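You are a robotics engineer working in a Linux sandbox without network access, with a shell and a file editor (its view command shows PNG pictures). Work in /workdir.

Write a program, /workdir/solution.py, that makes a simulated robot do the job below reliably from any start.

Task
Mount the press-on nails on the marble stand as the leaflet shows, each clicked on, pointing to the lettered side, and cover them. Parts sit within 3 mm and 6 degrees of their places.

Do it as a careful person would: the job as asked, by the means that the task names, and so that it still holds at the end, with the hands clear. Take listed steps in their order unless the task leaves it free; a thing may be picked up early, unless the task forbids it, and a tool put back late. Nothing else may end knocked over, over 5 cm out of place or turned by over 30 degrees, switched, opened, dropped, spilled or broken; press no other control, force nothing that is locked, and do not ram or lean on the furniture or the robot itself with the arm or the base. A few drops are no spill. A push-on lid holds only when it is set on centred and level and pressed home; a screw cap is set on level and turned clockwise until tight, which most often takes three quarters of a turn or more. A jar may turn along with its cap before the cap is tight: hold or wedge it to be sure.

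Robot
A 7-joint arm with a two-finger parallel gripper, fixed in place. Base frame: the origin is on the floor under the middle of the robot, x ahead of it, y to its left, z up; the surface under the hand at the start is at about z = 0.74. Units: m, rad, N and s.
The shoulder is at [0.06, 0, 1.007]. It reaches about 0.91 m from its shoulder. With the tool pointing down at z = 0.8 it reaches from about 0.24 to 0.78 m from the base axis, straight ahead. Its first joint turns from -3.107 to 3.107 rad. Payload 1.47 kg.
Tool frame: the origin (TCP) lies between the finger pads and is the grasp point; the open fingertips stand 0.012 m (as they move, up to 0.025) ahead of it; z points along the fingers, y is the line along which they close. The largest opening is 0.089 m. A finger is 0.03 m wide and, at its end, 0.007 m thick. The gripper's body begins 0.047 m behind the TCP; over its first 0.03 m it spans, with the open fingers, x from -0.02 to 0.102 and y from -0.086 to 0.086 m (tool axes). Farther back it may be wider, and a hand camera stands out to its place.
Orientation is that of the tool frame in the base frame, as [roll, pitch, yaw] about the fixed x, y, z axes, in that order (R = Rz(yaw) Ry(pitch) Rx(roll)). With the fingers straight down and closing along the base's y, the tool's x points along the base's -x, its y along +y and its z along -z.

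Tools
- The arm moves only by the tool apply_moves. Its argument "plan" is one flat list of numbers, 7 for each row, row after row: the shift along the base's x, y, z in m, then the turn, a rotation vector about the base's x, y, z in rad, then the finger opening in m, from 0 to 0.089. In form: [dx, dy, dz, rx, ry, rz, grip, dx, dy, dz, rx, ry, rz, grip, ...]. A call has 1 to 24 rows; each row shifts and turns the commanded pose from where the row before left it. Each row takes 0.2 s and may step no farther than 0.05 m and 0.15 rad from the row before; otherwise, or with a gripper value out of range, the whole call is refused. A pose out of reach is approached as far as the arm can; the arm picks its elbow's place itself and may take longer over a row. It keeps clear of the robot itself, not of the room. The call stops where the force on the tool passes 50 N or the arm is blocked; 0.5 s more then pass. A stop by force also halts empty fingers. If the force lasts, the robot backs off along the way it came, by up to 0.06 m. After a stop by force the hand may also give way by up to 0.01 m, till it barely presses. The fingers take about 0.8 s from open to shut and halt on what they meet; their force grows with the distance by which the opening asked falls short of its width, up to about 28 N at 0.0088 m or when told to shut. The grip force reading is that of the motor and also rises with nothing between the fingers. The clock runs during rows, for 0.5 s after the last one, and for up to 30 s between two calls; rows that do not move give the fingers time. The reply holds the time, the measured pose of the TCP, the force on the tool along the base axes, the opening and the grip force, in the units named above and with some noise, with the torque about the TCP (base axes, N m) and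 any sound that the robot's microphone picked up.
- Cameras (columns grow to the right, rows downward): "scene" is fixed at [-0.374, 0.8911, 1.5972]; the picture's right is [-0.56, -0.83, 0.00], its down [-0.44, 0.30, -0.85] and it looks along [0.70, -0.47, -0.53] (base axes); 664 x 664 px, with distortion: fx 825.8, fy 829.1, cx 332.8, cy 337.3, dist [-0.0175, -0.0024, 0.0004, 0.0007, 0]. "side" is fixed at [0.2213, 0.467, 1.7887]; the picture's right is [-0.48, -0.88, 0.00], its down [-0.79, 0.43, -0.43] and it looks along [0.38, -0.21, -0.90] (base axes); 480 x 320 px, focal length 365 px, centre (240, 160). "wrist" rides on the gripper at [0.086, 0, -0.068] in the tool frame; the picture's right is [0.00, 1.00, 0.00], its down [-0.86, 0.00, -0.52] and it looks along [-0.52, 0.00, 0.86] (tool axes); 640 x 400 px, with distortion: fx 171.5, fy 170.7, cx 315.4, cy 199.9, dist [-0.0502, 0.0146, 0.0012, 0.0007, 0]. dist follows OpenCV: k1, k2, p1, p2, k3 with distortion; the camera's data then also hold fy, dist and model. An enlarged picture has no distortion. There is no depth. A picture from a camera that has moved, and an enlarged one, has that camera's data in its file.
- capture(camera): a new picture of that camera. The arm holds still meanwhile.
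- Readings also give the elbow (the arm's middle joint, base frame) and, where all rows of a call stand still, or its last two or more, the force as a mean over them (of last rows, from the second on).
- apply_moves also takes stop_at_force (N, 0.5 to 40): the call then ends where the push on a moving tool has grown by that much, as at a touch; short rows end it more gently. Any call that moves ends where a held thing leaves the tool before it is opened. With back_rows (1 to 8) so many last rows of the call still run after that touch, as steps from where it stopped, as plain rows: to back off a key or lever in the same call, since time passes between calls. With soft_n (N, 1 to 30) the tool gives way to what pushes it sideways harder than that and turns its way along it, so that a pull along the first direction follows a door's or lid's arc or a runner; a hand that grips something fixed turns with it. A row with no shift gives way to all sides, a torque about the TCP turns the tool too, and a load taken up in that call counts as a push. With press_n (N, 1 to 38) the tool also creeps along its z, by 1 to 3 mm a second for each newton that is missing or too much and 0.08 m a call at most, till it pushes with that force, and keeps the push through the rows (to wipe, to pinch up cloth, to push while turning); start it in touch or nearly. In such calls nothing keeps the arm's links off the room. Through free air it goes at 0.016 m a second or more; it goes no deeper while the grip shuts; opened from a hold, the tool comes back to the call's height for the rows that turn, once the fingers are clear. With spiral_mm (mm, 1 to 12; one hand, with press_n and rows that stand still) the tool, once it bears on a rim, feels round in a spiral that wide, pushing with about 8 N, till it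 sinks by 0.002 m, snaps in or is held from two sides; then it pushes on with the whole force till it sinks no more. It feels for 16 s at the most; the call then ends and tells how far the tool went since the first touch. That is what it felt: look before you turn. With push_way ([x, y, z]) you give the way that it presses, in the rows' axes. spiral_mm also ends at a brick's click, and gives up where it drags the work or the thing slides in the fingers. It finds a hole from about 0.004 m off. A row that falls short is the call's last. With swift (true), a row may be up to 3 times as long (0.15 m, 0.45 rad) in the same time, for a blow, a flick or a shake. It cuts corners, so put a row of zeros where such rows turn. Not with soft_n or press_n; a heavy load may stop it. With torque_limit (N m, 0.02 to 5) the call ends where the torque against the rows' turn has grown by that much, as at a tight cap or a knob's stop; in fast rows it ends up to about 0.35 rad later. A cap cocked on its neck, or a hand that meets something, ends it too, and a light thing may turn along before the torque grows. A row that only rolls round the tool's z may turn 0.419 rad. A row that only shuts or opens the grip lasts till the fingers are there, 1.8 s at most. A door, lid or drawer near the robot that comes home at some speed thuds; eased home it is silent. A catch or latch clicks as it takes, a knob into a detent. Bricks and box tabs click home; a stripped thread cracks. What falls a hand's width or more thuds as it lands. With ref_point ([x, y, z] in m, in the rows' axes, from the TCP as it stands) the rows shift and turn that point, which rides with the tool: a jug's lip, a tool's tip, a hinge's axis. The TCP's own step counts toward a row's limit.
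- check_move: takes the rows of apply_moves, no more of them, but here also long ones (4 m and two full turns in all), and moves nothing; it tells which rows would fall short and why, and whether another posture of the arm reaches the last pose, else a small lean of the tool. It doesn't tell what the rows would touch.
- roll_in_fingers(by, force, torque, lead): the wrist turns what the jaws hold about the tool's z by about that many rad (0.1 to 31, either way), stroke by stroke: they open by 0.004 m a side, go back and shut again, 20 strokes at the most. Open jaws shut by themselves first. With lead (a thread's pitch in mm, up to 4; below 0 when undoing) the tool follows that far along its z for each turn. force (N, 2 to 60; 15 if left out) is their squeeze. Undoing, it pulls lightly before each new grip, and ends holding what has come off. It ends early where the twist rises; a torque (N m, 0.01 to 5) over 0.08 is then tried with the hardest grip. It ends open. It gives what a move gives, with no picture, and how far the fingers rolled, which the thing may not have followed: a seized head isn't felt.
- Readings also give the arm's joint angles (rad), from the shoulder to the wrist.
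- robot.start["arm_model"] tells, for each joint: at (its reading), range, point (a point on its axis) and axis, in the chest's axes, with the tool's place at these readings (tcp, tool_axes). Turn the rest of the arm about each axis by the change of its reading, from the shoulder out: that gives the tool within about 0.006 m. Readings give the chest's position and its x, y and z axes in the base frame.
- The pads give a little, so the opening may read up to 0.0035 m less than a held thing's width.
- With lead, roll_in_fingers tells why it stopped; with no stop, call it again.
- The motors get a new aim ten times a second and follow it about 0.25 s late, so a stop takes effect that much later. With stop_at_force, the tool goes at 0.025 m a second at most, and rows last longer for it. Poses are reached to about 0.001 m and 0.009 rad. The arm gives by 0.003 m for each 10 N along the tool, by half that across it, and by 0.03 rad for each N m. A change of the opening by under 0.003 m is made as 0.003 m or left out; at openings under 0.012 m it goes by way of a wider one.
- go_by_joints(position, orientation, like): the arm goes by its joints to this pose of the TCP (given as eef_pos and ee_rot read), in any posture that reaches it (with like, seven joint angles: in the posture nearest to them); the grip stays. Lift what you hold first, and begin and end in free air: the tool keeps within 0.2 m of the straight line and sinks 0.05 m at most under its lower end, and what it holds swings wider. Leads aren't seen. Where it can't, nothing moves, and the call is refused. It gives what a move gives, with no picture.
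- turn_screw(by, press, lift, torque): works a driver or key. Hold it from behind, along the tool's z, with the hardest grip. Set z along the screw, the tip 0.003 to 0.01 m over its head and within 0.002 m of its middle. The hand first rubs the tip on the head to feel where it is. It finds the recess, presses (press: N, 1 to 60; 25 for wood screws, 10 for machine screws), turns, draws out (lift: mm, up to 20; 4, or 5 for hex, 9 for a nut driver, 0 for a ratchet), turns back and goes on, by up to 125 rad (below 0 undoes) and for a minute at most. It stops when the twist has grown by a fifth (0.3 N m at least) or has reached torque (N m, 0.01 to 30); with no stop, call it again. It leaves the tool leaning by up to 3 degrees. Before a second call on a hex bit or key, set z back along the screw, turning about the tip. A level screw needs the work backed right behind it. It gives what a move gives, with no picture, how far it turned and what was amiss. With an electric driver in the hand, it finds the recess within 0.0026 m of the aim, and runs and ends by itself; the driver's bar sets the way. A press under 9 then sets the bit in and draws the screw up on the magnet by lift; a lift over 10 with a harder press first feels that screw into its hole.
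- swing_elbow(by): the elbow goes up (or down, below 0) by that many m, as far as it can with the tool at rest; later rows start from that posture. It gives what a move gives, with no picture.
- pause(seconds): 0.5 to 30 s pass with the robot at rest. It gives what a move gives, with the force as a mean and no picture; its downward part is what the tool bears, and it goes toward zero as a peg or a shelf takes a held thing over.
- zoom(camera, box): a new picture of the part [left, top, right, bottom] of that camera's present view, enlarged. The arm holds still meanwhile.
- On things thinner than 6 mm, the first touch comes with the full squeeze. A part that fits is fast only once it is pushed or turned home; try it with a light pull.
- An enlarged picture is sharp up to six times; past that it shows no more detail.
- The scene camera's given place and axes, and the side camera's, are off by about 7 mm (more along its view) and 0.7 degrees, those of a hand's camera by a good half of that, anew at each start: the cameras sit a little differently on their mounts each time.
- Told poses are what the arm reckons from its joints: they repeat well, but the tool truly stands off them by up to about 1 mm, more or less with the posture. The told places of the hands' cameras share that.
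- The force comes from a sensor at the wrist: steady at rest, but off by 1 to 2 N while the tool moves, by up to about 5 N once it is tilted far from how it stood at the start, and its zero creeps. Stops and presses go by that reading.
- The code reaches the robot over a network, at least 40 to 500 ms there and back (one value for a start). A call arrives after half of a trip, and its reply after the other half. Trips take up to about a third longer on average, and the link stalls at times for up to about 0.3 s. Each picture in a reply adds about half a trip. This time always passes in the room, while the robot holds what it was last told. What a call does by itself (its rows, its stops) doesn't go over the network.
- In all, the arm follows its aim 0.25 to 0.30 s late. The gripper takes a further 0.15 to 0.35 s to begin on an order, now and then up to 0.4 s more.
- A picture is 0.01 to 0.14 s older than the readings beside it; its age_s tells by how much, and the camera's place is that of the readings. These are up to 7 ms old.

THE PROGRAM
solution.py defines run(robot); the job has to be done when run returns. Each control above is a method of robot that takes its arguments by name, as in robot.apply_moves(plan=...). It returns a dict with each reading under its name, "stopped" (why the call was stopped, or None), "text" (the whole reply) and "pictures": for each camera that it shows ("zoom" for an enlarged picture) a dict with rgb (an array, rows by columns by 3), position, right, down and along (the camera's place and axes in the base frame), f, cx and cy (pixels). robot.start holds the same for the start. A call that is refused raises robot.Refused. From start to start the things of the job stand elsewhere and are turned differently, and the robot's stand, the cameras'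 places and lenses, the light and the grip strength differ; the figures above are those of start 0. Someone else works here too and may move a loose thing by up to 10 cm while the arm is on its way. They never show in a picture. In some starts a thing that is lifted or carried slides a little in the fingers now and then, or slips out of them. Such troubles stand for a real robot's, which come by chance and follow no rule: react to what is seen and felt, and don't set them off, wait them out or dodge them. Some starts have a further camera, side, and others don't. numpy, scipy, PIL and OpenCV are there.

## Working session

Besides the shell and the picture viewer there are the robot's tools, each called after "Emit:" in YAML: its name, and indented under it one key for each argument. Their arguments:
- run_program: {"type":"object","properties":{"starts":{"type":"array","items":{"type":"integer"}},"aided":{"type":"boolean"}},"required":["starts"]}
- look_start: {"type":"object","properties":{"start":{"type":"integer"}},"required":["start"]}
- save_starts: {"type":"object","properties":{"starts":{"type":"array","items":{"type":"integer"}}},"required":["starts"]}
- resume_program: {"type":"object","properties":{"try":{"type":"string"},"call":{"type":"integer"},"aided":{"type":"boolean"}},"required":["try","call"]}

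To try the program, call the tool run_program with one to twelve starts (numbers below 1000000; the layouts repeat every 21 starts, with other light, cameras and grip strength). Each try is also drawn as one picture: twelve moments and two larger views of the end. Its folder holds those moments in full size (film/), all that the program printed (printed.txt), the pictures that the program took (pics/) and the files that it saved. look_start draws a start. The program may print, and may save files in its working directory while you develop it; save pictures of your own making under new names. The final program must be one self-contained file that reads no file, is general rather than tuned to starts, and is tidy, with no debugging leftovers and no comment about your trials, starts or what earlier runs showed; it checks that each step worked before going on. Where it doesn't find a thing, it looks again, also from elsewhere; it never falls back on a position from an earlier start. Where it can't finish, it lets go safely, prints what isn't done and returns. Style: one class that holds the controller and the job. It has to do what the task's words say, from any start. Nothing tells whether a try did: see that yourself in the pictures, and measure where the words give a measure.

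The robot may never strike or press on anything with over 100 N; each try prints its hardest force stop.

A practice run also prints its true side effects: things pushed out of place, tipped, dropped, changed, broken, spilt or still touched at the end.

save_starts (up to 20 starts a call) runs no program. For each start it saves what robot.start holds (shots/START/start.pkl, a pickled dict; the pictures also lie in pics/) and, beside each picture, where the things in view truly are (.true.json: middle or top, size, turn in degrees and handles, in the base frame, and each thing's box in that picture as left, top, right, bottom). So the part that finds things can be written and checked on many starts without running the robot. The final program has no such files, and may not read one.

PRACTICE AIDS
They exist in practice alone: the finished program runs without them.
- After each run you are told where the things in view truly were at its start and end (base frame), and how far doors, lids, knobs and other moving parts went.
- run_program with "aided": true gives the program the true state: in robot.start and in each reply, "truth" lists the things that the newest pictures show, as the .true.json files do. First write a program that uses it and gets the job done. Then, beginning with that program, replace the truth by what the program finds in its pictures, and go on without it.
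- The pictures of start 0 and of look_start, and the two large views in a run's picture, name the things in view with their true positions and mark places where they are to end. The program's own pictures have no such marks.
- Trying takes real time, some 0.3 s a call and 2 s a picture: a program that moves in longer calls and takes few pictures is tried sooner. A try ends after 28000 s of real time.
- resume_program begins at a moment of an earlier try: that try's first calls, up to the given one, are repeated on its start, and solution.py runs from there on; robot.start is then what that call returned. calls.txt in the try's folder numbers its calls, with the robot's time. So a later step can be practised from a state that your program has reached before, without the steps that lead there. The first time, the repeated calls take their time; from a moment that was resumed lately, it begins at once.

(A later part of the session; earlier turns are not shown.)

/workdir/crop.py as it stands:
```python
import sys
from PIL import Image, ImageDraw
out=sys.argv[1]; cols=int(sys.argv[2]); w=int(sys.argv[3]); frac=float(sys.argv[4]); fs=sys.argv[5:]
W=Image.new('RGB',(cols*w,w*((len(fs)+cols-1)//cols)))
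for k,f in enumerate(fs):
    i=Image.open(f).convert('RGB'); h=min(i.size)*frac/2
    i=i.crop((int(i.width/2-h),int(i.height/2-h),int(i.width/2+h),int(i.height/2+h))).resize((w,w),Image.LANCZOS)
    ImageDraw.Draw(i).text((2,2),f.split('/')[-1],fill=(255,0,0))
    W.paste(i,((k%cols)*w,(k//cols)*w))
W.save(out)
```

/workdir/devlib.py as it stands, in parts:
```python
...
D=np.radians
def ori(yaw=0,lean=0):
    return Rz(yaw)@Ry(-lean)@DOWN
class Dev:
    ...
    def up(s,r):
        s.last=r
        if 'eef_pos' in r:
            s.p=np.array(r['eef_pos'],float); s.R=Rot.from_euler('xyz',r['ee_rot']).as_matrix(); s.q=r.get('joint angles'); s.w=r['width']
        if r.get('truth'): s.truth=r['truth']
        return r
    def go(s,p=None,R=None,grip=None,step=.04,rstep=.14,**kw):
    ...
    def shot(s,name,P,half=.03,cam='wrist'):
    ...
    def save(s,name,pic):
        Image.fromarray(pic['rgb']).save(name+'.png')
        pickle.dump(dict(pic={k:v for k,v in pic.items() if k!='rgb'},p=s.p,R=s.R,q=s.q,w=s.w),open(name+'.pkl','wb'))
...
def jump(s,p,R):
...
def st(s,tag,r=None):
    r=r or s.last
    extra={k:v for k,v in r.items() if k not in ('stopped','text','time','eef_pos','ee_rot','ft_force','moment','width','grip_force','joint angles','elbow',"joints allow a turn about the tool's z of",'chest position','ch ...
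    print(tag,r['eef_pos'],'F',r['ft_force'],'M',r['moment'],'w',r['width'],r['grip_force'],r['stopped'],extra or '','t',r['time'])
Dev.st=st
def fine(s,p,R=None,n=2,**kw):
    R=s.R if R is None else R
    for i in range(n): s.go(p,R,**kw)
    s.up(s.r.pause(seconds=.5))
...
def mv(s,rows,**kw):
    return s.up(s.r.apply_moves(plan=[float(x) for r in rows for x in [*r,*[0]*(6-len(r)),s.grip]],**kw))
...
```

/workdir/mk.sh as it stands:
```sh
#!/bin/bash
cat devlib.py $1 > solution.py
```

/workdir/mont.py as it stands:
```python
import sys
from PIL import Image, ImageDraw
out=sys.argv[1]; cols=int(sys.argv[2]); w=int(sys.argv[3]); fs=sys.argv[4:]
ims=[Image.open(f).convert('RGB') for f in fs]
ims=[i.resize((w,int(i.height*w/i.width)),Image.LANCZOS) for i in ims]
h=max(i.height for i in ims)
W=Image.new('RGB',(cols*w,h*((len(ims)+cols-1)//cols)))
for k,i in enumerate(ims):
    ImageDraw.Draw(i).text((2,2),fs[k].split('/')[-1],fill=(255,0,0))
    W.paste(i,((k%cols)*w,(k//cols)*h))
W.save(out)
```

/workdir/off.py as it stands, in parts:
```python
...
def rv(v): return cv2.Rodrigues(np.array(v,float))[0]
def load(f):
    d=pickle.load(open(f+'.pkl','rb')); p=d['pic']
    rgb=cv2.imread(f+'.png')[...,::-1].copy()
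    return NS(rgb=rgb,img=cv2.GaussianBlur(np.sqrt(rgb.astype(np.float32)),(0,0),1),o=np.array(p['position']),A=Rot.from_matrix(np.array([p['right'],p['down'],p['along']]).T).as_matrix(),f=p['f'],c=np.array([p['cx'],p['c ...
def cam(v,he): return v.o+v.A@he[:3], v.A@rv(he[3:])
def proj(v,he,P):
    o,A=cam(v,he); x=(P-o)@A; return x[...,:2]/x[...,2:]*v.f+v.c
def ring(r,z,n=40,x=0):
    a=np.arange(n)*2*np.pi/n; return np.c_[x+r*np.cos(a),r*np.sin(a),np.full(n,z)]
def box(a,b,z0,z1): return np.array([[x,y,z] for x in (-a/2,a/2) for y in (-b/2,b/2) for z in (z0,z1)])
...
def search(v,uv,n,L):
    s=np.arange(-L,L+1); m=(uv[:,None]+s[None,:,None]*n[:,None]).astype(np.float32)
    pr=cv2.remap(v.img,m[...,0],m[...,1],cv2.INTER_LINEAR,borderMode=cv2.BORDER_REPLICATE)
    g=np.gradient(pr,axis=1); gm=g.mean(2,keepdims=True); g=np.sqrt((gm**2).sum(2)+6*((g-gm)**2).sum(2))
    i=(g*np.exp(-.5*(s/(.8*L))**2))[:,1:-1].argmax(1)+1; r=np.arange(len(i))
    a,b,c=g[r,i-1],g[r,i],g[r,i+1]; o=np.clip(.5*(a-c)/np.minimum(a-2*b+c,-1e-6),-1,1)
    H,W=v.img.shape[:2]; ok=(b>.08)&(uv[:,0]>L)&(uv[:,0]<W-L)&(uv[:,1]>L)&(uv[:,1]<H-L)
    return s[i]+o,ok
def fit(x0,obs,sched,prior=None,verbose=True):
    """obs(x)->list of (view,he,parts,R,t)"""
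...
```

```bash
cd /workdir; D=runs/007_start1; sed -e "s/the force on the tool changed by as much.*as the tool got {/ {/" -e "s/'stopped in row.*got\"//" -e "s/'stops so far': '[^']*'//" $D/printed.txt | cut -c1-260 | head -42; python3 crop.py pics/a.png 4 400 1 $D/h_{in,over,overs,ins,done}.png $D/n_{at,in,dones}.png
```

```text
jump [0.3596, -0.0002, 0.8596] F [0.5, -0.1, 0.3] M [0.0, 0.06, 0.0] w 0.0888 0.1 None  t 2.0
pause [0.3599, -0.0001, 0.86] F [0.3, 0.0, 0.2] M [0.0, 0.05, 0.0] w 0.0888 0.0 None {'mean force': [0.39, -0.06, 0.25]} t 3.1
pause [0.3599, -0.0001, 0.8601] F [0.5, -0.1, 0.2] M [0.0, 0.07, 0.0] w 0.0888 0.1 None {'mean force': [0.41, -0.05, 0.26]} t 4.2
go [0.3601, -0.0004, 0.7905] F [0.1, -0.1, 0.2] M [0.01, 0.01, 0.01] w 0.0888 0.1 None  t 5.3
pause [0.3601, -0.0003, 0.7905] F [0.4, -0.2, 0.1] M [0.01, 0.07, 0.01] w 0.0888 0.0 None {'mean force': [0.44, -0.24, 0.1]} t 6.5
pause [0.3601, -0.0003, 0.7905] F [0.4, -0.4, 0.2] M [0.03, 0.05, 0.01] w 0.0888 0.0 None {'mean force': [0.43, -0.24, 0.09]} t 7.6
step 0.0002 [0.3601, -0.0003, 0.7905] F [0.4, 0.0, 0.1] M [-0.01, 0.06, 0.01] w 0.0888 0.1 None  t 8.5
step 0.0002 [0.3601, -0.0003, 0.7905] F [0.4, -0.2, 0.0] M [0.01, 0.06, 0.01] w 0.0888 0.1 None  t 9.3
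step 0.0002 [0.3607, 0.0005, 0.7902] F [0.4, 0.0, 0.2] M [-0.02, 0.05, 0.02] w 0.0888 0.0 None  t 10.2
step -0.0002 [0.3607, 0.0005, 0.7902] F [0.3, -0.1, 0.2] M [0.0, 0.04, 0.02] w 0.0888 0.0 None  t 11.1
step -0.0002 [0.36, -0.0005, 0.7904] F [0.4, 0.1, 0.1] M [-0.02, 0.07, 0.01] w 0.0888 0.0 None  t 11.9
step -0.0002 [0.36, -0.0004, 0.7903] F [0.5, 0.1, 0.1] M [-0.03, 0.08, 0.01] w 0.0888 0.0 None  t 12.8
step 0 [0.36, -0.0004, 0.7903] F [0.4, 0.1, 0.0] M [-0.03, 0.07, 0.01] w 0.0888 0.1 None {'mean force': [0.39, 0.11, 0.01]} t 13.7
step 0 [0.36, -0.0004, 0.7903] F [0.3, 0.2, 0.0] M [-0.03, 0.05, 0.01] w 0.0888 0.1 None {'mean force': [0.43, 0.14, 0.0]} t 14.5
touch 0.014 0 [0.3602, -0.0007, 0.7651] F [0.3, -0.2, 0.4] M [-0.02, 0.03, 0.0] w 0.0144 0.0 stopped in row 10:  {} t 21.4
    [0.3602, -0.0006, 0.7651] F [0.4, -0.2, 0.0] M [-0.01, 0.06, 0.0] w 0.0144 0.0 None {'mean force': [0.35, -0.15, 0.12]} t 22.6
touch 0.025 0 [0.3601, 0.0005, 0.7649] F [0.6, 0.1, 0.3] M [-0.02, 0.08, 0.01] w 0.0252 0.0 stopped in row 11:  {} t 30.7
    [0.36, 0.0004, 0.7649] F [0.4, 0.1, 0.0] M [-0.03, 0.06, 0.01] w 0.0252 0.0 None {'mean force': [0.45, 0.12, 0.1]} t 31.8
touch 0.04 0 [0.36, 0.0009, 0.7638] F [0.3, 0.1, 0.5] M [0.01, 0.03, 0.0] w 0.0404 0.0 stopped in row 11:  {} t 39.9
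    [0.36, 0.0008, 0.7638] F [0.3, 0.1, 0.4] M [-0.01, 0.05, 0.0] w 0.0404 0.0 None {'mean force': [0.3, 0.06, 0.57]} t 41.0
touch 0.06 0 [0.3598, -0.0009, 0.7608] F [0.3, -0.6, 0.3] M [0.05, 0.06, 0.01] w 0.0604 0.2 stopped in row 14:  {} t 49.8
    [0.3598, -0.0009, 0.7608] F [0.4, -0.3, 0.2] M [0.03, 0.09, 0.01] w 0.0604 0.2 None {'mean force': [0.48, -0.36, 0.14]} t 50.9
touch 0.03 20 [0.3611, 0.0008, 0.7683] F [0.2, 0.0, 0.6] M [0.02, 0.05, 0.0] w 0.0304 0.0 stopped in row 7:  {} t 58.3
    [0.3601, 0.0, 0.768] F [0.3, -0.4, 0.0] M [0.05, 0.04, 0.0] w 0.0304 0.1 None {'mean force': [0.34, -0.41, 0.12]} t 59.4
touch 0.03 40 [0.3611, 0.0002, 0.7687] F [0.4, -0.3, 0.5] M [0.05, 0.05, 0.0] w 0.0304 0.1 stopped in row 7:  {} t 66.5
    [0.361, 0.0002, 0.7687] F [0.5, -0.5, 0.3] M [0.04, 0.06, 0.0] w 0.0304 0.0 None {'mean force': [0.48, -0.48, 0.32]} t 67.6
touch 0.03 55 [0.3617, -0.0015, 0.7761] F [0.2, -0.9, 0.0] M [0.06, 0.02, 0.04] w 0.0304 0.1 stopped in row 3:  {, } t 74.1
    [0.3617, -0.0014, 0.7764] F [0.2, -0.7, 0.1] M [0.06, 0.02, 0.02] w 0.0304 0.1 None {'mean force': [0.26, -0.56, 0.17], } t 75.2
touch 0.03 -20 [0.3603, -0.0001, 0.7684] F [0.2, -0.4, 0.0] M [0.01, 0.05, 0.02] w 0.0304 0.1 stopped in row 7:  {, } t 84.0
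    [0.3603, -0.0001, 0.7684] F [0.2, -0.1, 0.1] M [-0.02, 0.04, 0.02] w 0.0304 0.1 None {'mean force': [0.22, -0.21, 0.0], } t 85.1
at holder [0.4613, 0.2803, 0.7735] F [0.4, -0.2, -0.1] M [0.02, 0.06, 0.01] w 0.0304 0.0 None {'mean force': [0.49, -0.24, -0.1], } t 94.1
closed [0.4613, 0.2803, 0.7734] F [0.4, -0.3, -0.1] M [0.02, 0.07, 0.0] w 0.0199 28.1 None {'mean force': [0.49, -0.26, -0.08], } t 95.4
lifted [0.4602, 0.2811, 0.8695] F [0.2, -0.1, -0.4] M [0.0, 0.02, -0.01] w 0.0196 28.5 None {'mean force': [0.15, -0.18, -0.39], } t 97.9
over [0.5505, 0.1852, 0.8043] F [0.1, -0.1, -0.4] M [0.0, 0.01, 0.01] w 0.0196 28.2 None {'mean force': [0.19, -0.03, -0.47], } t 103.0
ins [0.5507, 0.1853, 0.8006] F [0.2, -0.4, 0.1] M [0.01, 0.01, -0.01] w 0.0196 27.9 stopped in row 6:  {, } t 105.8
ins2 [0.551, 0.186, 0.8] F [0.3, -0.5, 0.2] M [0.0, 0.06, -0.01] w 0.0196 27.9 stopped in row 18:  {, } t 110.4
open [0.55, 0.1855, 0.8] F [0.0, -0.1, -0.1] M [0.0, 0.0, -0.01] w 0.0295 0.1 None {'mean force': [0.17, -0.19, 0.02], } t 111.9
at nail [0.5563, -0.2126, 0.7745] F [0.4, -0.3, 0.0] M [0.02, 0.06, -0.01] w 0.0236 0.0 None {'mean force': [0.4, -0.15, 0.02], } t 124.9
closed [0.5563, -0.2126, 0.7744] F [0.3, -0.1, 0.0] M [0.01, 0.03, -0.01] w 0.0127 28.1 None {'mean force': [0.45, -0.18, -0.04], } t 126.7
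pull [0.5566, -0.2131, 0.7871] F [0.3, -0.2, -0.6] M [0.02, 0.04, 0.01] w 0.0127 28.1 None {} t 129.8
lifted [0.557, -0.213, 0.8866] F [0.4, 0.0, -0.2] M [-0.02, 0.05, 0.0] w 0.0 22.5 None {'mean force': [0.31, 0.13, -0.15], } t 132.2
over [0.5491, 0.1848, 0.836] F [0.5, 0.1, -0.1] M [-0.04, 0.07, 0.0] w 0.0 22.6 None {'mean force': [0.5, 0.04, -0.06], } t 142.3
```

View /workdir/pics/a.png

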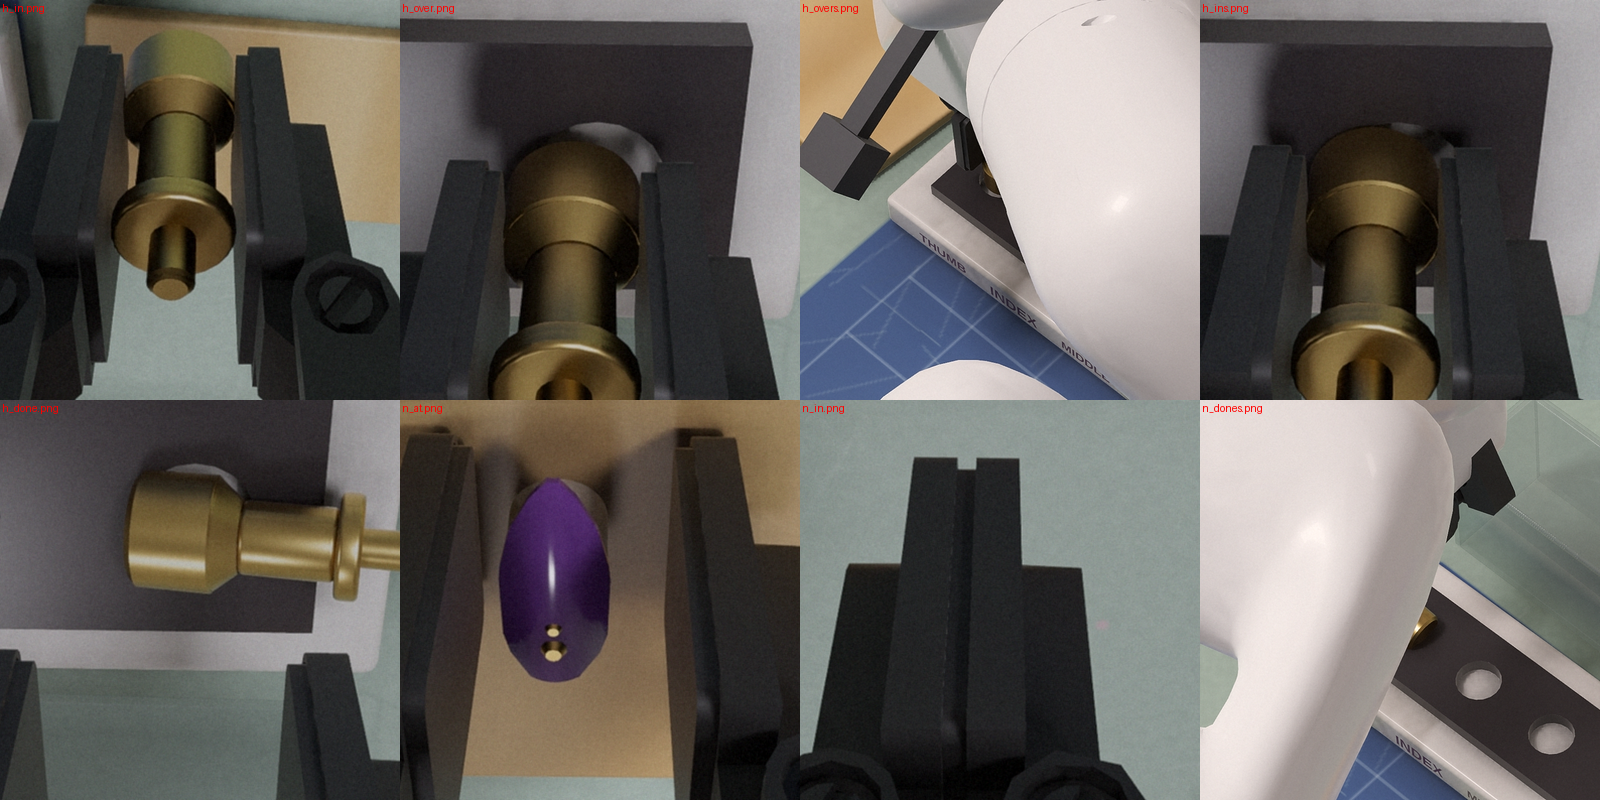

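```bash
cd /workdir; cat > f3.py <<'E'
from off import *
x=np.load('x1.npy'); he=x[:6]; D='runs/006_start1/'
S=[load(D+'stand_%d'%i) for i in range(6)]
R=rv([0,0,x[9]]); t=x[6:9]
def ortho(v,z,R,t,a=.14,b=.05,res=.0002):
    X,Y=np.meshgrid(np.arange(-a,a,res),np.arange(-b,b,res)); P=np.stack([X,Y,X*0+z],-1)@R.T+t
    m=proj(v,he,P).astype(np.float32); return cv2.remap(v.rgb,m[...,0],m[...,1],cv2.INTER_CUBIC)
for k in range(5):
    Q=[]
    for v in (S[0],S[3],S[1],S[2]):
        c=np.array([(k-2)*.044,0,0]); o,A=cam(v,he); d=R.T@(o-t)-c; d[2]=0; d/=np.linalg.norm(d)
        for z,sg in ((0,1),(-.007,-1)):
            P=ring(.0105,z,60)+c; n3=(P-c)[:,:2]/.0105; sel=sg*(n3@d[:2])>.5
            u=proj(v,he,P[sel]@R.T+t); u2=proj(v,he,(P[sel]+np.c_[n3[sel],np.zeros(sel.sum())]*1e-4)@R.T+t); sc=np.linalg.norm(u2-u,axis=1); n=(u2-u)/sc[:,None]
            s,ok=search(v,u,n,4); Q+=list(np.c_[n3[sel],np.ones(sel.sum()),s/sc*.1][ok])
    Q=np.array(Q); print(k,least_squares(lambda p:Q[:,:3]@p-Q[:,3],[0,0,0],loss='cauchy',f_scale=.1).x)
C=[load(D+'cover_%d'%i) for i in range(4)]; K=load(D+'knob')
def obs(x): return [(v,he,[ring(x[4],x[5],10).tolist()+ring(x[4],.084,10).tolist()],rv([0,0,x[3]]),x[:3]) for v in C+[K]]
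def obs(x): return [(v,he,[np.vstack([ring(x[4],x[5],10),ring(x[4],.084,10)])],rv([0,0,x[3]]),x[:3]) for v in C+[K]]
y=fit([.640,.1063,.7387,-1.57,.007,.066],obs,[8,6,4,3,3]); print(y,np.degrees(y[3]))
def obs2(x): return [(v,he,[box(x[3],x[4],0,x[5])],rv([0,0,x[2]]),np.r_[x[:2],y[2]]) for v in C]
import off
for v in C: v.img*=3
z=fit([*y[:2],-1.57,.228,.056,y[5]],obs2,[4,3,3]); print(z,np.degrees(z[2]))
ims=[ortho(v,y[5],rv([0,0,z[2]]),y[:3],res=.0003) for v in (C[0],C[1],C[3])]+[ortho(v,0,rv([0,0,z[2]]),y[:3],res=.0003) for v in (C[0],C[1],C[3])]
ims=[np.clip((i.astype(float)-np.median(i,axis=(0,1)))*3+128,0,255).astype(np.uint8) for i in ims]
cv2.imwrite('pics/a.png',np.hstack([np.vstack(ims[:3]),np.vstack(ims[3:])])[...,::-1])
E
python3 f3.py
```

```text
0 [-0.1028  0.1139  0.068 ]
1 [ 0.1415 -0.0052 -0.0813]
2 [ 0.0312  0.1009 -0.051 ]
3 [ 0.0384  0.0869 -0.0358]
4 [ 0.1188 -0.0224  0.0336]
med px [1.71, 1.26, 0.46, 0.9, 0.29]
[ 0.6406  0.1055  0.7392 -1.5546  0.0079  0.0655] -89.07234678484028
med px [0.46, 0.95, 0.85, 0.98]
[ 0.6399  0.1057 -1.5683  0.2272  0.0552  0.0655] -89.85778784824016
```

View /workdir/pics/a.png

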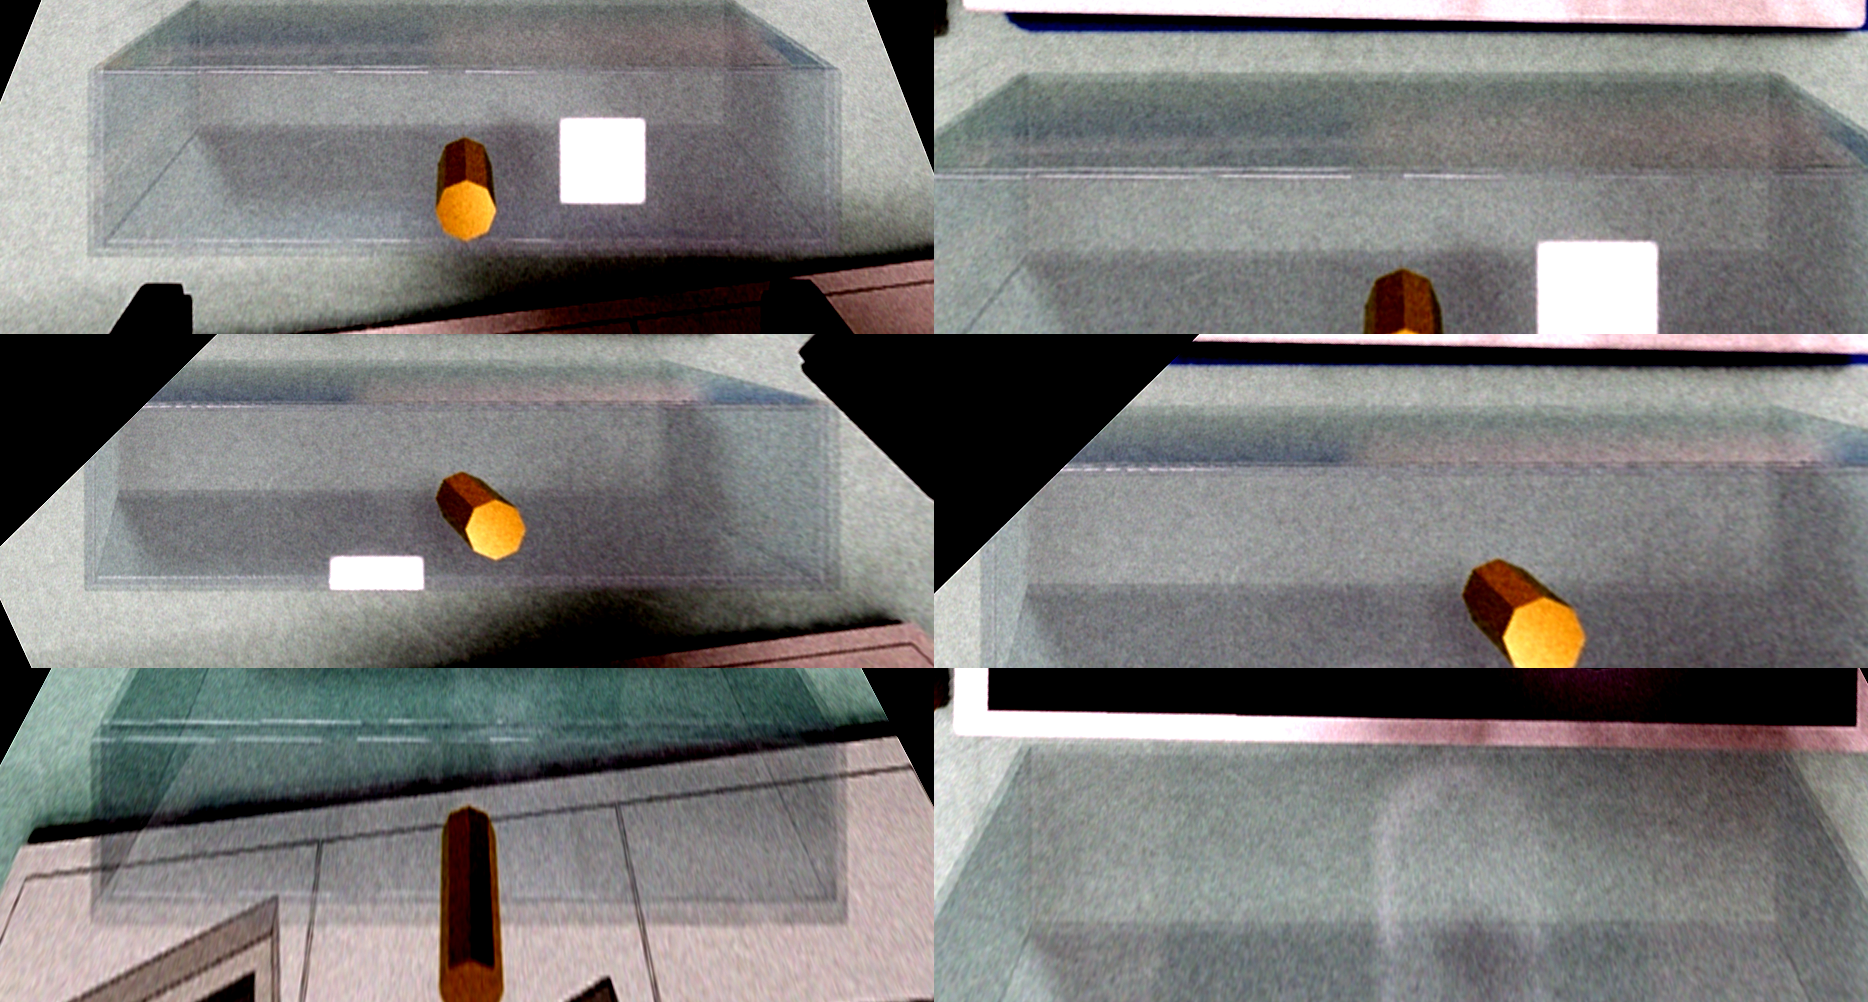

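```bash
cd /workdir; python3 - <<'E'
s=open('devlib.py').read()
s=s.replace("""'pictures','truth')}""","""'pictures','truth','stops so far','mean force') and not k.startswith('stopped')}""").replace("r['stopped'],extra","(r['stopped'] or '')[:45],extra")
open('devlib.py','w').write(s)
E
cat > e.py <<'E'
def run(robot):
    d=Dev(robot); d.verbose=False
    H=np.array([.4607,.2809,.7393]); S=np.array([.552,.1015,.7656]); sy=-1.5487; ax=np.array([np.cos(sy),np.sin(sy),0]); R=ori(sy+np.pi/2)
    d.jump(H+[0,0,.13],R); d.go(grip=.032); d.fine(H+[0,0,.035],R); d.st('at holder')
    d.go(grip=0); d.st('closed'); d.go(H+[0,0,.13])
    T=S-ax*.088
    d.go(T+[0,0,.10],R); d.fine(T+[0,0,.040],R); d.st('over %s'%T)
    d.mv([[0,0,-.001]]*18,stop_at_force=3); d.st('ins')
    d.mv([[0,0,-.0005]]*18,stop_at_force=15); d.st('ins2')
    d.mv([[0,0,.0005]]*4); d.st('pull')
    d.mv([[0,0,-.0005]]*18,stop_at_force=5); d.st('ins2')
    d.go(grip=.03); d.st('open'); d.go(T+[0,0,.08]); d.shot('h_done',T+[0,0,.02],.03)
    N=np.array([.557,-.2132,.7468]); R2=ori(D(-.5))
    d.go(T+[0,0,.12]); d.jump(N+[0,0,.13],R2); d.go(grip=.024); d.fine(N+[0,0,.028],R2); d.st('at nail')
    d.go(grip=0); d.st('closed'); d.mv([[0,0,.001]]*12); d.st('pull'); d.shot('n_in0',d.p+[0,0,-.02],.02); d.go(N+[0,0,.14],step=.01); d.st('lifted'); d.shot('n_in',d.p+[0,0,-.02],.02)
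    d.jump(T+[0,0,.13],R); P=T+[0,0,.039]
    d.fine(P+[0,0,.032],R); d.st('over'); d.shot('n_over',P,.025)
    for i in range(5):
        d.mv([[0,0,-.0007]]*20,stop_at_force=(3,6,10,15,25)[i]); d.st('ins'); d.shot('n_ins%d'%i,P,.025)
    d.mv([[0,0,.0005]]*3); d.st('pull')
    d.go(grip=.024); d.st('open'); d.go(T+[0,0,.11]); d.shot('n_done',P,.03)
    C=np.array([.640,.1057,.7392]); R3=ori(D(.14-22.5))
    d.go(C+[0,0,.16],R3,grip=.03); d.fine(C+[0,0,.094],R3); d.go(grip=0); d.st('knob'); d.go(C+[0,0,.19],step=.01); d.st('lifted'); d.shot('c_in',d.p+[0,0,-.05],.09)
    R4=ori(sy+np.pi/2-D(22.5)); d.go(S+[0,0,.165],R4,step=.01); d.fine(S+[0,0,.165],R4); d.shot('c_over',d.p+[0,0,-.05],.09); d.go(S+[0,0,.1],R4,step=.005); d.fine(S+[0,0,.098],R4); d.shot('c_over2',d.p+[0,0,-.05],.09)
    d.mv([[0,0,-.001]]*18,stop_at_force=3); d.st('ins %s'%S); d.mv([[0,0,-.0005]]*18,stop_at_force=15); d.st('ins2'); d.go(grip=.03); d.go(S+[0,0,.15]);  d.shot('c_done',S,.09)
E
./mk.sh e.py
```

```text
(no output)
```

Emit:
run_program:
  starts: [1]
  aided: true

```text
start 1: the program ran to its end; ended at 112 s after 70 calls; force stops 0; side effects: none; picture: runs/008_start1/film.png
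truly, at the start (base frame, m): marble nail stand middle [0.552, 0.1, 0.753], turned -89.0 degrees; nail tip holder middle [0.46, 0.28, 0.763], turned 23.0 degrees; nail tip holder middle [0.483, 0.502, 0.749], turned -91.0 degrees; nail tip holder middle [0.553, 0.385, 0.771], turned -94.0 degrees; nail tip holder middle [0.732, 0.351, 0.763], turned -154.0 degrees; nail tip holder middle [0.477, 0.375, 0.749], turned -83.0 degrees; clear dust cover middle [0.64, 0.105, 0.782], turned -90.0 degrees; red press-on nail middle [0.599, -0.331, 0.756], turned -73.0 degrees; pink press-on nail middle [0.441, 0.094, 0.748], turned 116.0 degrees; white press-on nail middle [0.608, -0.277, 0.756], turned 176.0 degrees; purple press-on nail middle [0.554, -0.215, 0.756], turned -91.0 degrees; blue press-on nail middle [0.585, -0.176, 0.754], turned 13.0 degrees; tip holder board middle [0.563, 0.384, 0.744], turned -94.0 degrees
truly, at the end (base frame, m): marble nail stand middle [0.552, 0.1, 0.753], turned -89.0 degrees; nail tip holder middle [0.55, 0.189, 0.783], turned 24.0 degrees; nail tip holder middle [0.483, 0.502, 0.749], turned -91.0 degrees; nail tip holder middle [0.553, 0.385, 0.771], turned -94.0 degrees; nail tip holder middle [0.732, 0.351, 0.763], turned -154.0 degrees; nail tip holder middle [0.477, 0.375, 0.749], turned -83.0 degrees; clear dust cover middle [0.553, 0.101, 0.802], turned -89.0 degrees; red press-on nail middle [0.598, -0.33, 0.756], turned -73.0 degrees; pink press-on nail middle [0.441, 0.094, 0.748], turned 116.0 degrees; white press-on nail middle [0.608, -0.276, 0.756], turned 176.0 degrees; purple press-on nail middle [0.547, 0.189, 0.807], turned -89.0 degrees; blue press-on nail middle [0.585, -0.175, 0.754], turned 13.0 degrees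; nail display leaflet middle [0.838, 0.092, 0.873], turned -97.0 degrees; tip holder board middle [0.563, 0.384, 0.744], turned -94.0 degrees; nail tip board middle [0.566, -0.213, 0.747], turned -91.0 degrees
.0199 27.8   t 7.8
over [0.55005568 0.18947852 0.7656    ] [0.55, 0.1899, 0.8053] F [0.6, -0.1, 0.0] M [-0.01, 0.1, 0.01] w 0.0199 27.6   t 13.6
ins [0.55, 0.1892, 0.7995] F [0.7, -1.5, 0.7] M [-0.07, 0.04, 0.0] w 0.0199 27.5 stopped in row 9: the force on the tool chang  t 16.0
ins2 [0.5498, 0.1889, 0.7938] F [-2.3, -4.1, 7.1] M [-0.19, 0.08, 0.02] w 0.0199 27.7   t 20.3
pull [0.5499, 0.1889, 0.7938] F [-0.5, -3.4, 3.2] M [-0.18, 0.04, 0.02] w 0.0199 27.8   t 21.8
ins2 [0.5498, 0.1889, 0.7938] F [0.5, -1.1, 0.7] M [-0.06, -0.01, 0.01] w 0.0199 27.7 stopped in row 6: the force on the tool chang  t 23.6
open [0.5496, 0.1901, 0.7935] F [0.4, 0.1, 0.1] M [-0.04, 0.06, 0.0] w 0.0295 0.0   t 24.8
at nail [0.5578, -0.2129, 0.7751] F [0.3, -0.2, 0.2] M [0.01, 0.04, 0.01] w 0.0236 0.0   t 38.9
closed [0.5578, -0.2129, 0.7751] F [0.4, -0.1, 0.2] M [0.0, 0.05, 0.01] w 0.0127 27.8   t 40.1
pull [0.5571, -0.2127, 0.7874] F [0.3, -0.1, 0.2] M [-0.01, 0.03, 0.01] w 0.0127 28.1   t 43.2
lifted [0.5575, -0.2134, 0.8864] F [0.3, 0.0, -0.2] M [-0.02, 0.04, 0.0] w 0.0127 27.5   t 46.2
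over [0.55, 0.1887, 0.8365] F [0.6, 0.1, 0.1] M [-0.04, 0.09, 0.01] w 0.0127 28.0   t 56.6
ins [0.5504, 0.1888, 0.8263] F [0.5, -0.3, 0.8] M [0.02, 0.07, 0.01] w 0.0127 27.5 stopped in row 19: the force on the tool chan  t 61.3
ins [0.5507, 0.1889, 0.8262] F [0.4, -0.1, 1.1] M [0.0, 0.07, 0.0] w 0.0127 27.8 stopped in row 7: the force on the tool chang  t 63.7
ins [0.5509, 0.1884, 0.8262] F [0.3, 0.0, 1.4] M [0.02, 0.04, 0.0] w 0.0127 27.7 stopped in row 10: the force on the tool chan  t 66.8
ins [0.551, 0.1891, 0.825] F [0.1, 0.1, 0.8] M [-0.06, 0.04, 0.0] w 0.0127 27.8 stopped in row 15: the force on the tool chan {'heard': 'snap'} t 70.7
ins [0.5535, 0.1897, 0.8244] F [-3.9, -2.4, 23.6] M [-0.13, 0.22, 0.01] w 0.0127 27.8   t 75.7
pull [0.5533, 0.1896, 0.8244] F [-2.4, -2.0, 20.1] M [-0.12, 0.14, 0.01] w 0.0127 27.6   t 77.3
open [0.553, 0.1895, 0.8248] F [0.1, -0.2, 0.1] M [0.03, 0.02, 0.0] w 0.0236 0.0   t 79.4
knob [0.6396, 0.1046, 0.833] F [0.1, 0.1, 0.1] M [0.0, 0.02, 0.04] w 0.0161 27.6   t 86.6
lifted [0.6395, 0.1057, 0.9297] F [0.3, -0.4, -1.4] M [0.04, 0.06, 0.01] w 0.0161 28.2   t 89.2
ins [0.552  0.1015 0.7656] [0.5526, 0.1012, 0.8528] F [0.3, -0.3, 0.0] M [0.06, 0.03, 0.03] w 0.0161 28.0 stopped in row 14: the force on the tool chan  t 105.7
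ins2 [0.5527, 0.1012, 0.8528] F [-0.2, -0.7, 0.5] M [0.12, 0.06, 0.03] w 0.0161 27.6 stopped in row 14: the force on the tool chan  t 109.2
```

```bash
cd /workdir; D=runs/008_start1; python3 crop.py pics/a.png 5 330 1 $D/n_{in,over,ins0,ins3,done}.png; python3 mont.py pics/b.png 3 550 $D/c_{in,over,done}.png; python3 -c "
from PIL import Image
a=Image.open('pics/a.png');b=Image.open('pics/b.png');W=Image.new('RGB',(a.width,a.height+b.height));W.paste(a,(0,0));W.paste(b,(0,a.height));W.save('pics/a.png')"
```

```text
(no output)
```

View /workdir/pics/a.png

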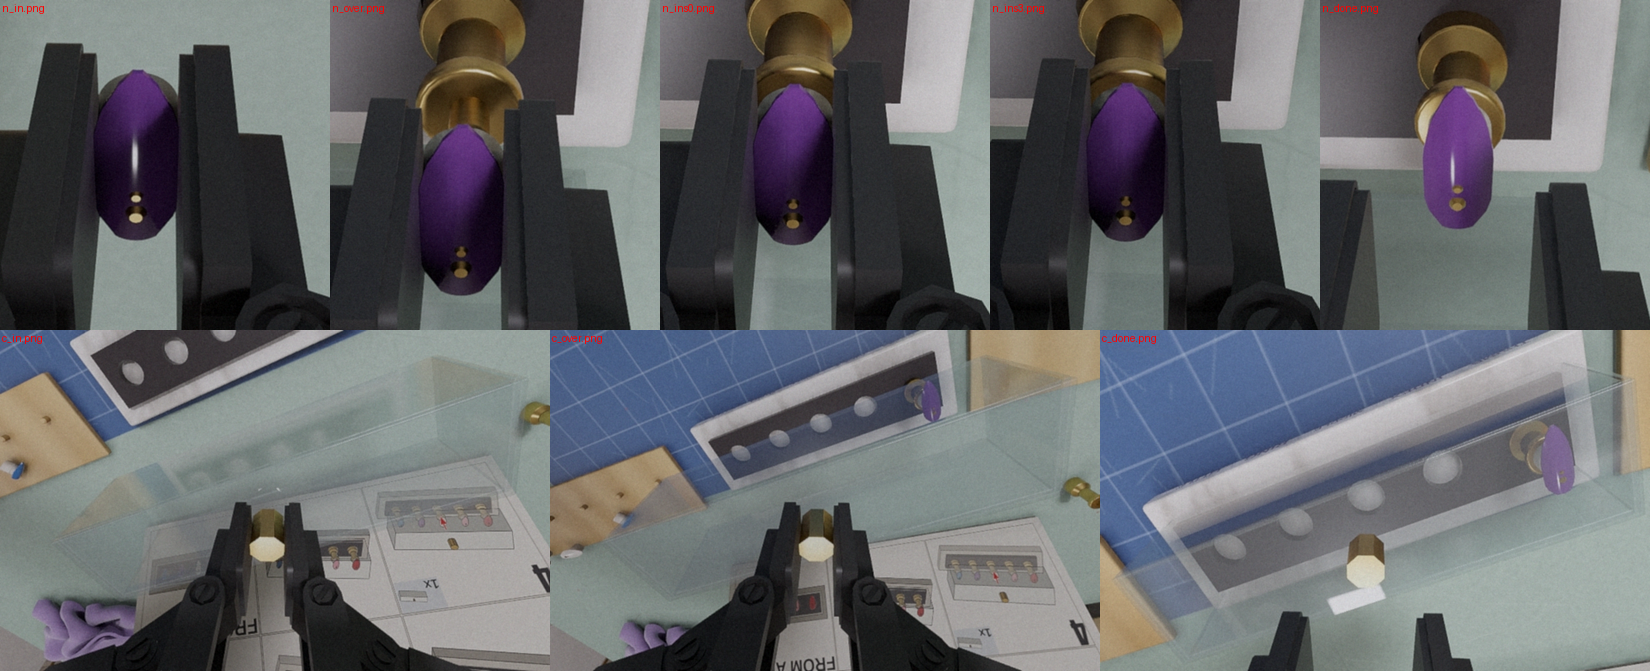

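```bash
cd /workdir; python3 - <<'E'
import numpy as np
x=np.load('x2.npy'); he=np.load('x1.npy')[:6]
s=open('off.py').read()
s+='''
U=np.array([0,.04,.14,.3,.46,.64,.8,.92,1]); SH=np.array(%s); HE=np.array(%s)
LW={'red':(.033,.016),'pink':(.030,.013),'white':(.032,.014),'purple':(.030,.013),'blue':(.026,.012)}
def nail(name):
    s=SH; L,W=LW[name]; hw,ze,zt=s[:9],s[9:18],s[18:27]; rs,zs=s[27:29]; P=[]; u0=-.42*L
    for i in range(9):
        for c in (-1,-.75,-.4,0,.4,.75,1): P.append([U[i]*L+u0,c*hw[i]*W/2,zt[i]-ze[i]*W*c*c])
        for c in (-1,1): P.append([U[i]*L+u0,c*hw[i]*W/2*.95,zt[i]-ze[i]*W-.0007])
    return [np.array(P),np.vstack([ring(rs-.0004,0),ring(rs,.0004),ring(rs,zs)])]
def holder(p=np.array([9.8,13.5,6,17.8,34,8.8,38,3.1,46])/1e3):
    rb,zb,rn,zn,zf0,rf,zf1,rp,zt=p
    return [np.vstack([ring(rb-.0008,0),ring(rb,.0008),ring(rb,zb),ring(rn,zn)]),np.vstack([ring(rn,zn),ring(rn,zf0)]),
      np.vstack([ring(rf-.0007,zf0),ring(rf,zf0+.0008),ring(rf,zf1-.0008),ring(rf-.0007,zf1)]),np.vstack([ring(rp,zf1),ring(rp,zt-.001),ring(rp-.0009,zt)])]
'''%(x[:29].round(5).tolist(),he.round(6).tolist())
open('off.py','w').write(s)
E
cat > e0.py <<'E'
def tip(w): return .0251-(.055-np.sqrt(.055**2-((w-.017)/2)**2))
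def eul(R): return np.round(Rot.from_matrix(R).as_euler('ZYX',degrees=True),1)
def refit(d,name,parts,R,t,two=True):
    c=t+R@[0,0,.01]; V=[]
    d.shot(name+'a',c,.025); V.append(load(name+'a'))
    if two:
        p0=d.p.copy(); d.go(p0+d.R[:,1]*.06); d.up(d.r.pause(seconds=.5)); d.shot(name+'b',c,.025); V.append(load(name+'b')); d.go(p0)
    x=fit(np.zeros(6),lambda x:[(v,HE,parts,rv(x[3:])@R,t+x[:3]) for v in V],[25,20,20,15,12,8,6,4,4],prior=lambda x:np.r_[x[:3]*1e3,x[3:]*10])
    R,t=rv(x[3:])@R,t+x[:3]; print(name,t,eul(R)); return R,t
def flip(d,name,parts,R,t,C,ydir,w,l1,px,l2,spot,yaw2):
    yaw=np.arctan2(ydir[1],ydir[0])-np.pi/2; R1=ori(yaw,D(l1)); c=t+R@C
    h=c[2]-.7392
    side=.015-px*np.sign(l1) if l1 else 0
    dep=(h-.0006-side*abs(np.sin(D(l1))))/np.cos(D(l1)); print('depth',dep,'h',h)
    p=c+[0,0,.001]-R1@[px,0,tip(w)-dep]
    d.go(d.p+[0,0,.06]); d.jump(p+[0,0,.11],R1); d.go(grip=w+.008); d.go(p+[0,0,.03],R1); d.go(p+[0,0,.003],R1); d.mv([[0,0,-.001]]*10,stop_at_force=2); d.st('touch %s'%p)
    d.mv([[0,0,.0009]]); d.up(d.r.pause(seconds=.5)); d.st('backed')
    d.go(grip=0); d.st('closed'); Rin=d.R.T@R; tin=d.R.T@(t+[0,0,.001]-d.p)
    d.mv([[0,0,.005]]*8); d.st('lifted'); d.shot(name+'_in',d.p+d.R@tin,.025)
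    R2=ori(yaw2,D(l2)); V=np.vstack(parts); low=min(((V@Rin.T+tin)@R2.T)[:,2].min(),min((R2@[s*.015,0,tip(w)])[2] for s in (-1,1)))
    p2=np.r_[spot,.7401-low]-np.r_[(R2@tin)[:2],0]; print('obj low',((V@Rin.T+tin)@R2.T)[:,2].min()-low,eul(R2@Rin))
    d.go(p2+[0,0,.05],R2,step=.01,rstep=.08); d.st('turned'); d.shot(name+'_in2',d.p+d.R@tin,.025)
    d.go(p2+[0,0,.004],R2,step=.01); d.mv([[0,0,-.001]]*10,stop_at_force=2); d.st('touch %s'%p2); d.mv([[0,0,.0005]])
    Ro,to=d.R@Rin,d.p+d.R@tin-[0,0,.001]
    d.go(grip=w+.01); d.mv([[0,0,.005]]*10); d.go(d.p+[0,0,.04]); d.jump(to+[0,0,.13],ori(D(-45))); d.fine(to+[0,0,.075],ori(D(-45)))
    return Ro,to
E
cat > e.py <<'E'
def run(robot):
    d=Dev(robot); d.verbose=False
    R=Rot.from_euler('ZYX',[-155.15,-1.41,-136.83],degrees=True).as_matrix(); t=np.array([.4412,.1013,.7527]); parts=nail('pink'); C=np.array([.0024,0,.0147])
    R,t=flip(d,'p1',parts,R,t,C,-R[:,0],.030,0,-.011,-47,[.40,0],D(-70))
    R,t=refit(d,'p1',parts,R,t)
    R,t=flip(d,'p2',parts,R,t,C,-R[:,0],.030,-55,-.0105,28,[.40,0],D(-70))
    R,t=refit(d,'p2',parts,R,t)
    R=Rot.from_euler('ZYX',[175.5,91.9,0],degrees=True).as_matrix(); t=np.array([.506,.5012,.749]); parts=holder()
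    R,t=flip(d,'h1',parts,R,t,np.array([0,0,.036]),-R[:,1],.020,-50,-.008,38,[.40,.15],D(-40))
    R,t=refit(d,'h1',parts,R,t)
E
cat devlib.py off.py e0.py e.py > solution.py; python3 -c "
exec(open('solution.py').read())
R=Rot.from_euler('ZYX',[-155.15,-1.41,-136.83],degrees=True).as_matrix()
for s in (1,-1):
  y=s*R[:,0]; yaw=np.arctan2(y[1],y[0])-np.pi/2; print(s,np.degrees(yaw),eul(ori(D(-70),D(-47))@ori(yaw,0).T@R))
R=Rot.from_euler('ZYX',[175.5,91.9,0],degrees=True).as_matrix()
for s in (1,-1):
  y=s*R[:,1]; yaw=np.arctan2(y[1],y[0])-np.pi/2; print(s,np.degrees(yaw),(ori(0,D(38))@ori(yaw,D(-50)).T@R)[:,2],ori(yaw,D(-50))[:,2])
"
```

```text
1 -245.15 [ 19.   -1.  -89.8]
-1 -65.15000000000002 [-159.    -1.   176.2]
1 -184.50000000000003 [0.068  0.     0.9977] [ 0.7637 -0.0601 -0.6428]
-1 -4.5 [-0.0017  0.     -1.    ] [-0.7637  0.0601 -0.6428]
```

```bash
cd /workdir; sed -i "s/'p1',parts,R,t,C,-R\[:,0\]/'p1',parts,R,t,C,R[:,0]/; s/-R\[:,1\],.020,-50,-.008,38/R[:,1],.020,-54,-.008,38/" e.py; cat devlib.py off.py e0.py e.py > solution.py
```

```text
(no output)
```

Emit:
run_program:
  starts: [1]
  aided: true

```text
start 1: the program ran to its end; ended at 139 s after 87 calls; force stops 0; side effects: none; picture: runs/009_start1/film.png
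truly, at the start (base frame, m): marble nail stand middle [0.552, 0.1, 0.753], turned -89.0 degrees; nail tip holder middle [0.46, 0.28, 0.763], turned 23.0 degrees; nail tip holder middle [0.483, 0.502, 0.749], turned -91.0 degrees; nail tip holder middle [0.553, 0.385, 0.771], turned -94.0 degrees; nail tip holder middle [0.732, 0.351, 0.763], turned -154.0 degrees; nail tip holder middle [0.477, 0.375, 0.749], turned -83.0 degrees; clear dust cover middle [0.64, 0.105, 0.782], turned -90.0 degrees; red press-on nail middle [0.599, -0.331, 0.756], turned -73.0 degrees; pink press-on nail middle [0.441, 0.094, 0.748], turned 116.0 degrees; white press-on nail middle [0.608, -0.277, 0.756], turned 176.0 degrees; purple press-on nail middle [0.554, -0.215, 0.756], turned -91.0 degrees; blue press-on nail middle [0.585, -0.176, 0.754], turned 13.0 degrees; tip holder board middle [0.563, 0.384, 0.744], turned -94.0 degrees
truly, at the end (base frame, m): marble nail stand middle [0.552, 0.1, 0.753], turned -89.0 degrees; nail tip holder middle [0.46, 0.28, 0.763], turned 23.0 degrees; nail tip holder middle [0.37, 0.254, 0.75], turned -175.0 degrees; nail tip holder middle [0.553, 0.385, 0.771], turned -94.0 degrees; nail tip holder middle [0.732, 0.351, 0.763], turned -154.0 degrees; nail tip holder middle [0.477, 0.375, 0.749], turned -83.0 degrees; clear dust cover middle [0.64, 0.105, 0.782], turned -90.0 degrees; red press-on nail middle [0.599, -0.331, 0.756], turned -73.0 degrees; pink press-on nail middle [0.329, 0.01, 0.746], turned -74.0 degrees; white press-on nail middle [0.608, -0.277, 0.756], turned 176.0 degrees; purple press-on nail middle [0.554, -0.215, 0.756], turned -91.0 degrees; blue press-on nail middle [0.585, -0.176, 0.754], turned 13.0 degrees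; tip holder board middle [0.563, 0.384, 0.744], turned -94.0 degrees; nail tip board middle [0.566, -0.215, 0.747], turned -91.0 degrees; nail display leaflet middle [0.838, 0.092, 0.873], turned -97.0 degrees
] F [0.5, 0.0, 0.2] M [-0.02, 0.06, 0.01] w 0.0384 0.1 stopped in row 7: the force on the tool chang  t 11.8
backed [0.4479, 0.0809, 0.7654] F [0.4, 0.0, -0.1] M [-0.03, 0.07, 0.01] w 0.0384 0.0   t 13.8
closed [0.4479, 0.0809, 0.7654] F [0.5, 0.1, 0.1] M [-0.04, 0.06, 0.01] w 0.03 28.0   t 15.2
lifted [0.4475, 0.0812, 0.8054] F [0.5, 0.1, -0.3] M [-0.04, 0.07, 0.01] w 0.03 27.8   t 17.5
obj low 0.0 [ 18.6  -1.2 -89.7]
turned [0.411, 0.0233, 0.8177] F [0.3, 0.4, 0.0] M [-0.05, 0.03, 0.06] w 0.0 20.5 stopped in row 7: the held thing left the too  t 25.2
touch [0.4003 0.0064 0.7703] [0.4004, 0.0061, 0.7672] F [0.4, 0.2, 0.1] M [-0.04, 0.01, 0.05] w 0.0 19.8 stopped in row 9: the force on the tool chang  t 29.8
med px [1.25, 1.96]
p1 [0.4003 0.0018 0.7369] [ 21.5   5.5 -52. ]
depth 0.003830183042649808 h 0.006483086939475746
touch [0.395  0.024  0.7673] [0.3951, 0.0238, 0.7662] F [0.1, 0.0, 0.7] M [0.02, 0.05, -0.02] w 0.0367 0.1 stopped in row 7: the force on the tool chang  t 57.5
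backed [0.3952, 0.0236, 0.7672] F [0.1, -0.3, 0.5] M [0.08, 0.03, 0.01] w 0.0367 0.1   t 59.5
closed [0.3952, 0.0236, 0.7672] F [0.2, -0.3, 0.6] M [0.08, 0.04, -0.01] w 0.0 22.6   t 61.0
lifted [0.395, 0.0236, 0.8066] F [0.2, -0.5, 0.3] M [0.05, 0.04, 0.0] w 0.0 22.5   t 63.3
obj low 0.00014104518322759912 [-154.5    0.5   30.7]
turned [0.3873, 0.0235, 0.8188] F [0.3, -0.4, 0.1] M [0.04, 0.05, -0.02] w 0.0 23.2   t 73.0
touch [0.388  0.0235 0.769 ] [0.3872, 0.0236, 0.7685] F [0.4, -0.2, 0.7] M [0.04, 0.05, -0.01] w 0.0 22.5 stopped in row 7: the force on the tool chang  t 77.0
med px [1.64, 1.47]
p2 [ 0.3952 -0.0002  0.7419] [-160.5  -15.1   31.1]
depth 0.003986650920976904 h 0.008606413578013061
touch [0.4578 0.505  0.7677] [0.4584, 0.505, 0.7667] F [0.5, -0.4, 0.1] M [0.01, 0.02, 0.04] w 0.0281 0.1 stopped in row 6: the force on the tool chang  t 104.8
backed [0.4585, 0.505, 0.7676] F [0.3, -0.5, -0.2] M [0.03, 0.0, 0.06] w 0.0281 0.2   t 106.7
closed [0.4585, 0.505, 0.7676] F [0.4, -0.3, -0.3] M [0.03, 0.01, 0.05] w 0.018 28.2   t 108.2
lifted [0.4584, 0.5048, 0.8071] F [0.3, -0.5, -0.1] M [0.03, 0.03, 0.05] w 0.018 27.8   t 110.5
obj low 0.0 [-40.   -0.3  -0.2]
turned [0.3942, 0.2016, 0.8326] F [0.4, 0.0, 0.0] M [-0.01, 0.05, -0.02] w 0.0 22.8 stopped in row 8: the held thing left the too  t 118.9
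touch [0.3852 0.1626 0.7871] [0.3851, 0.1632, 0.7812] F [0.8, -0.2, 0.1] M [0.02, 0.09, -0.02] w 0.0 22.4   t 123.9
med px [1.18, 1.59]
h1 [0.4007 0.1497 0.733 ] [-45.8  -3.4  -0.7]
```

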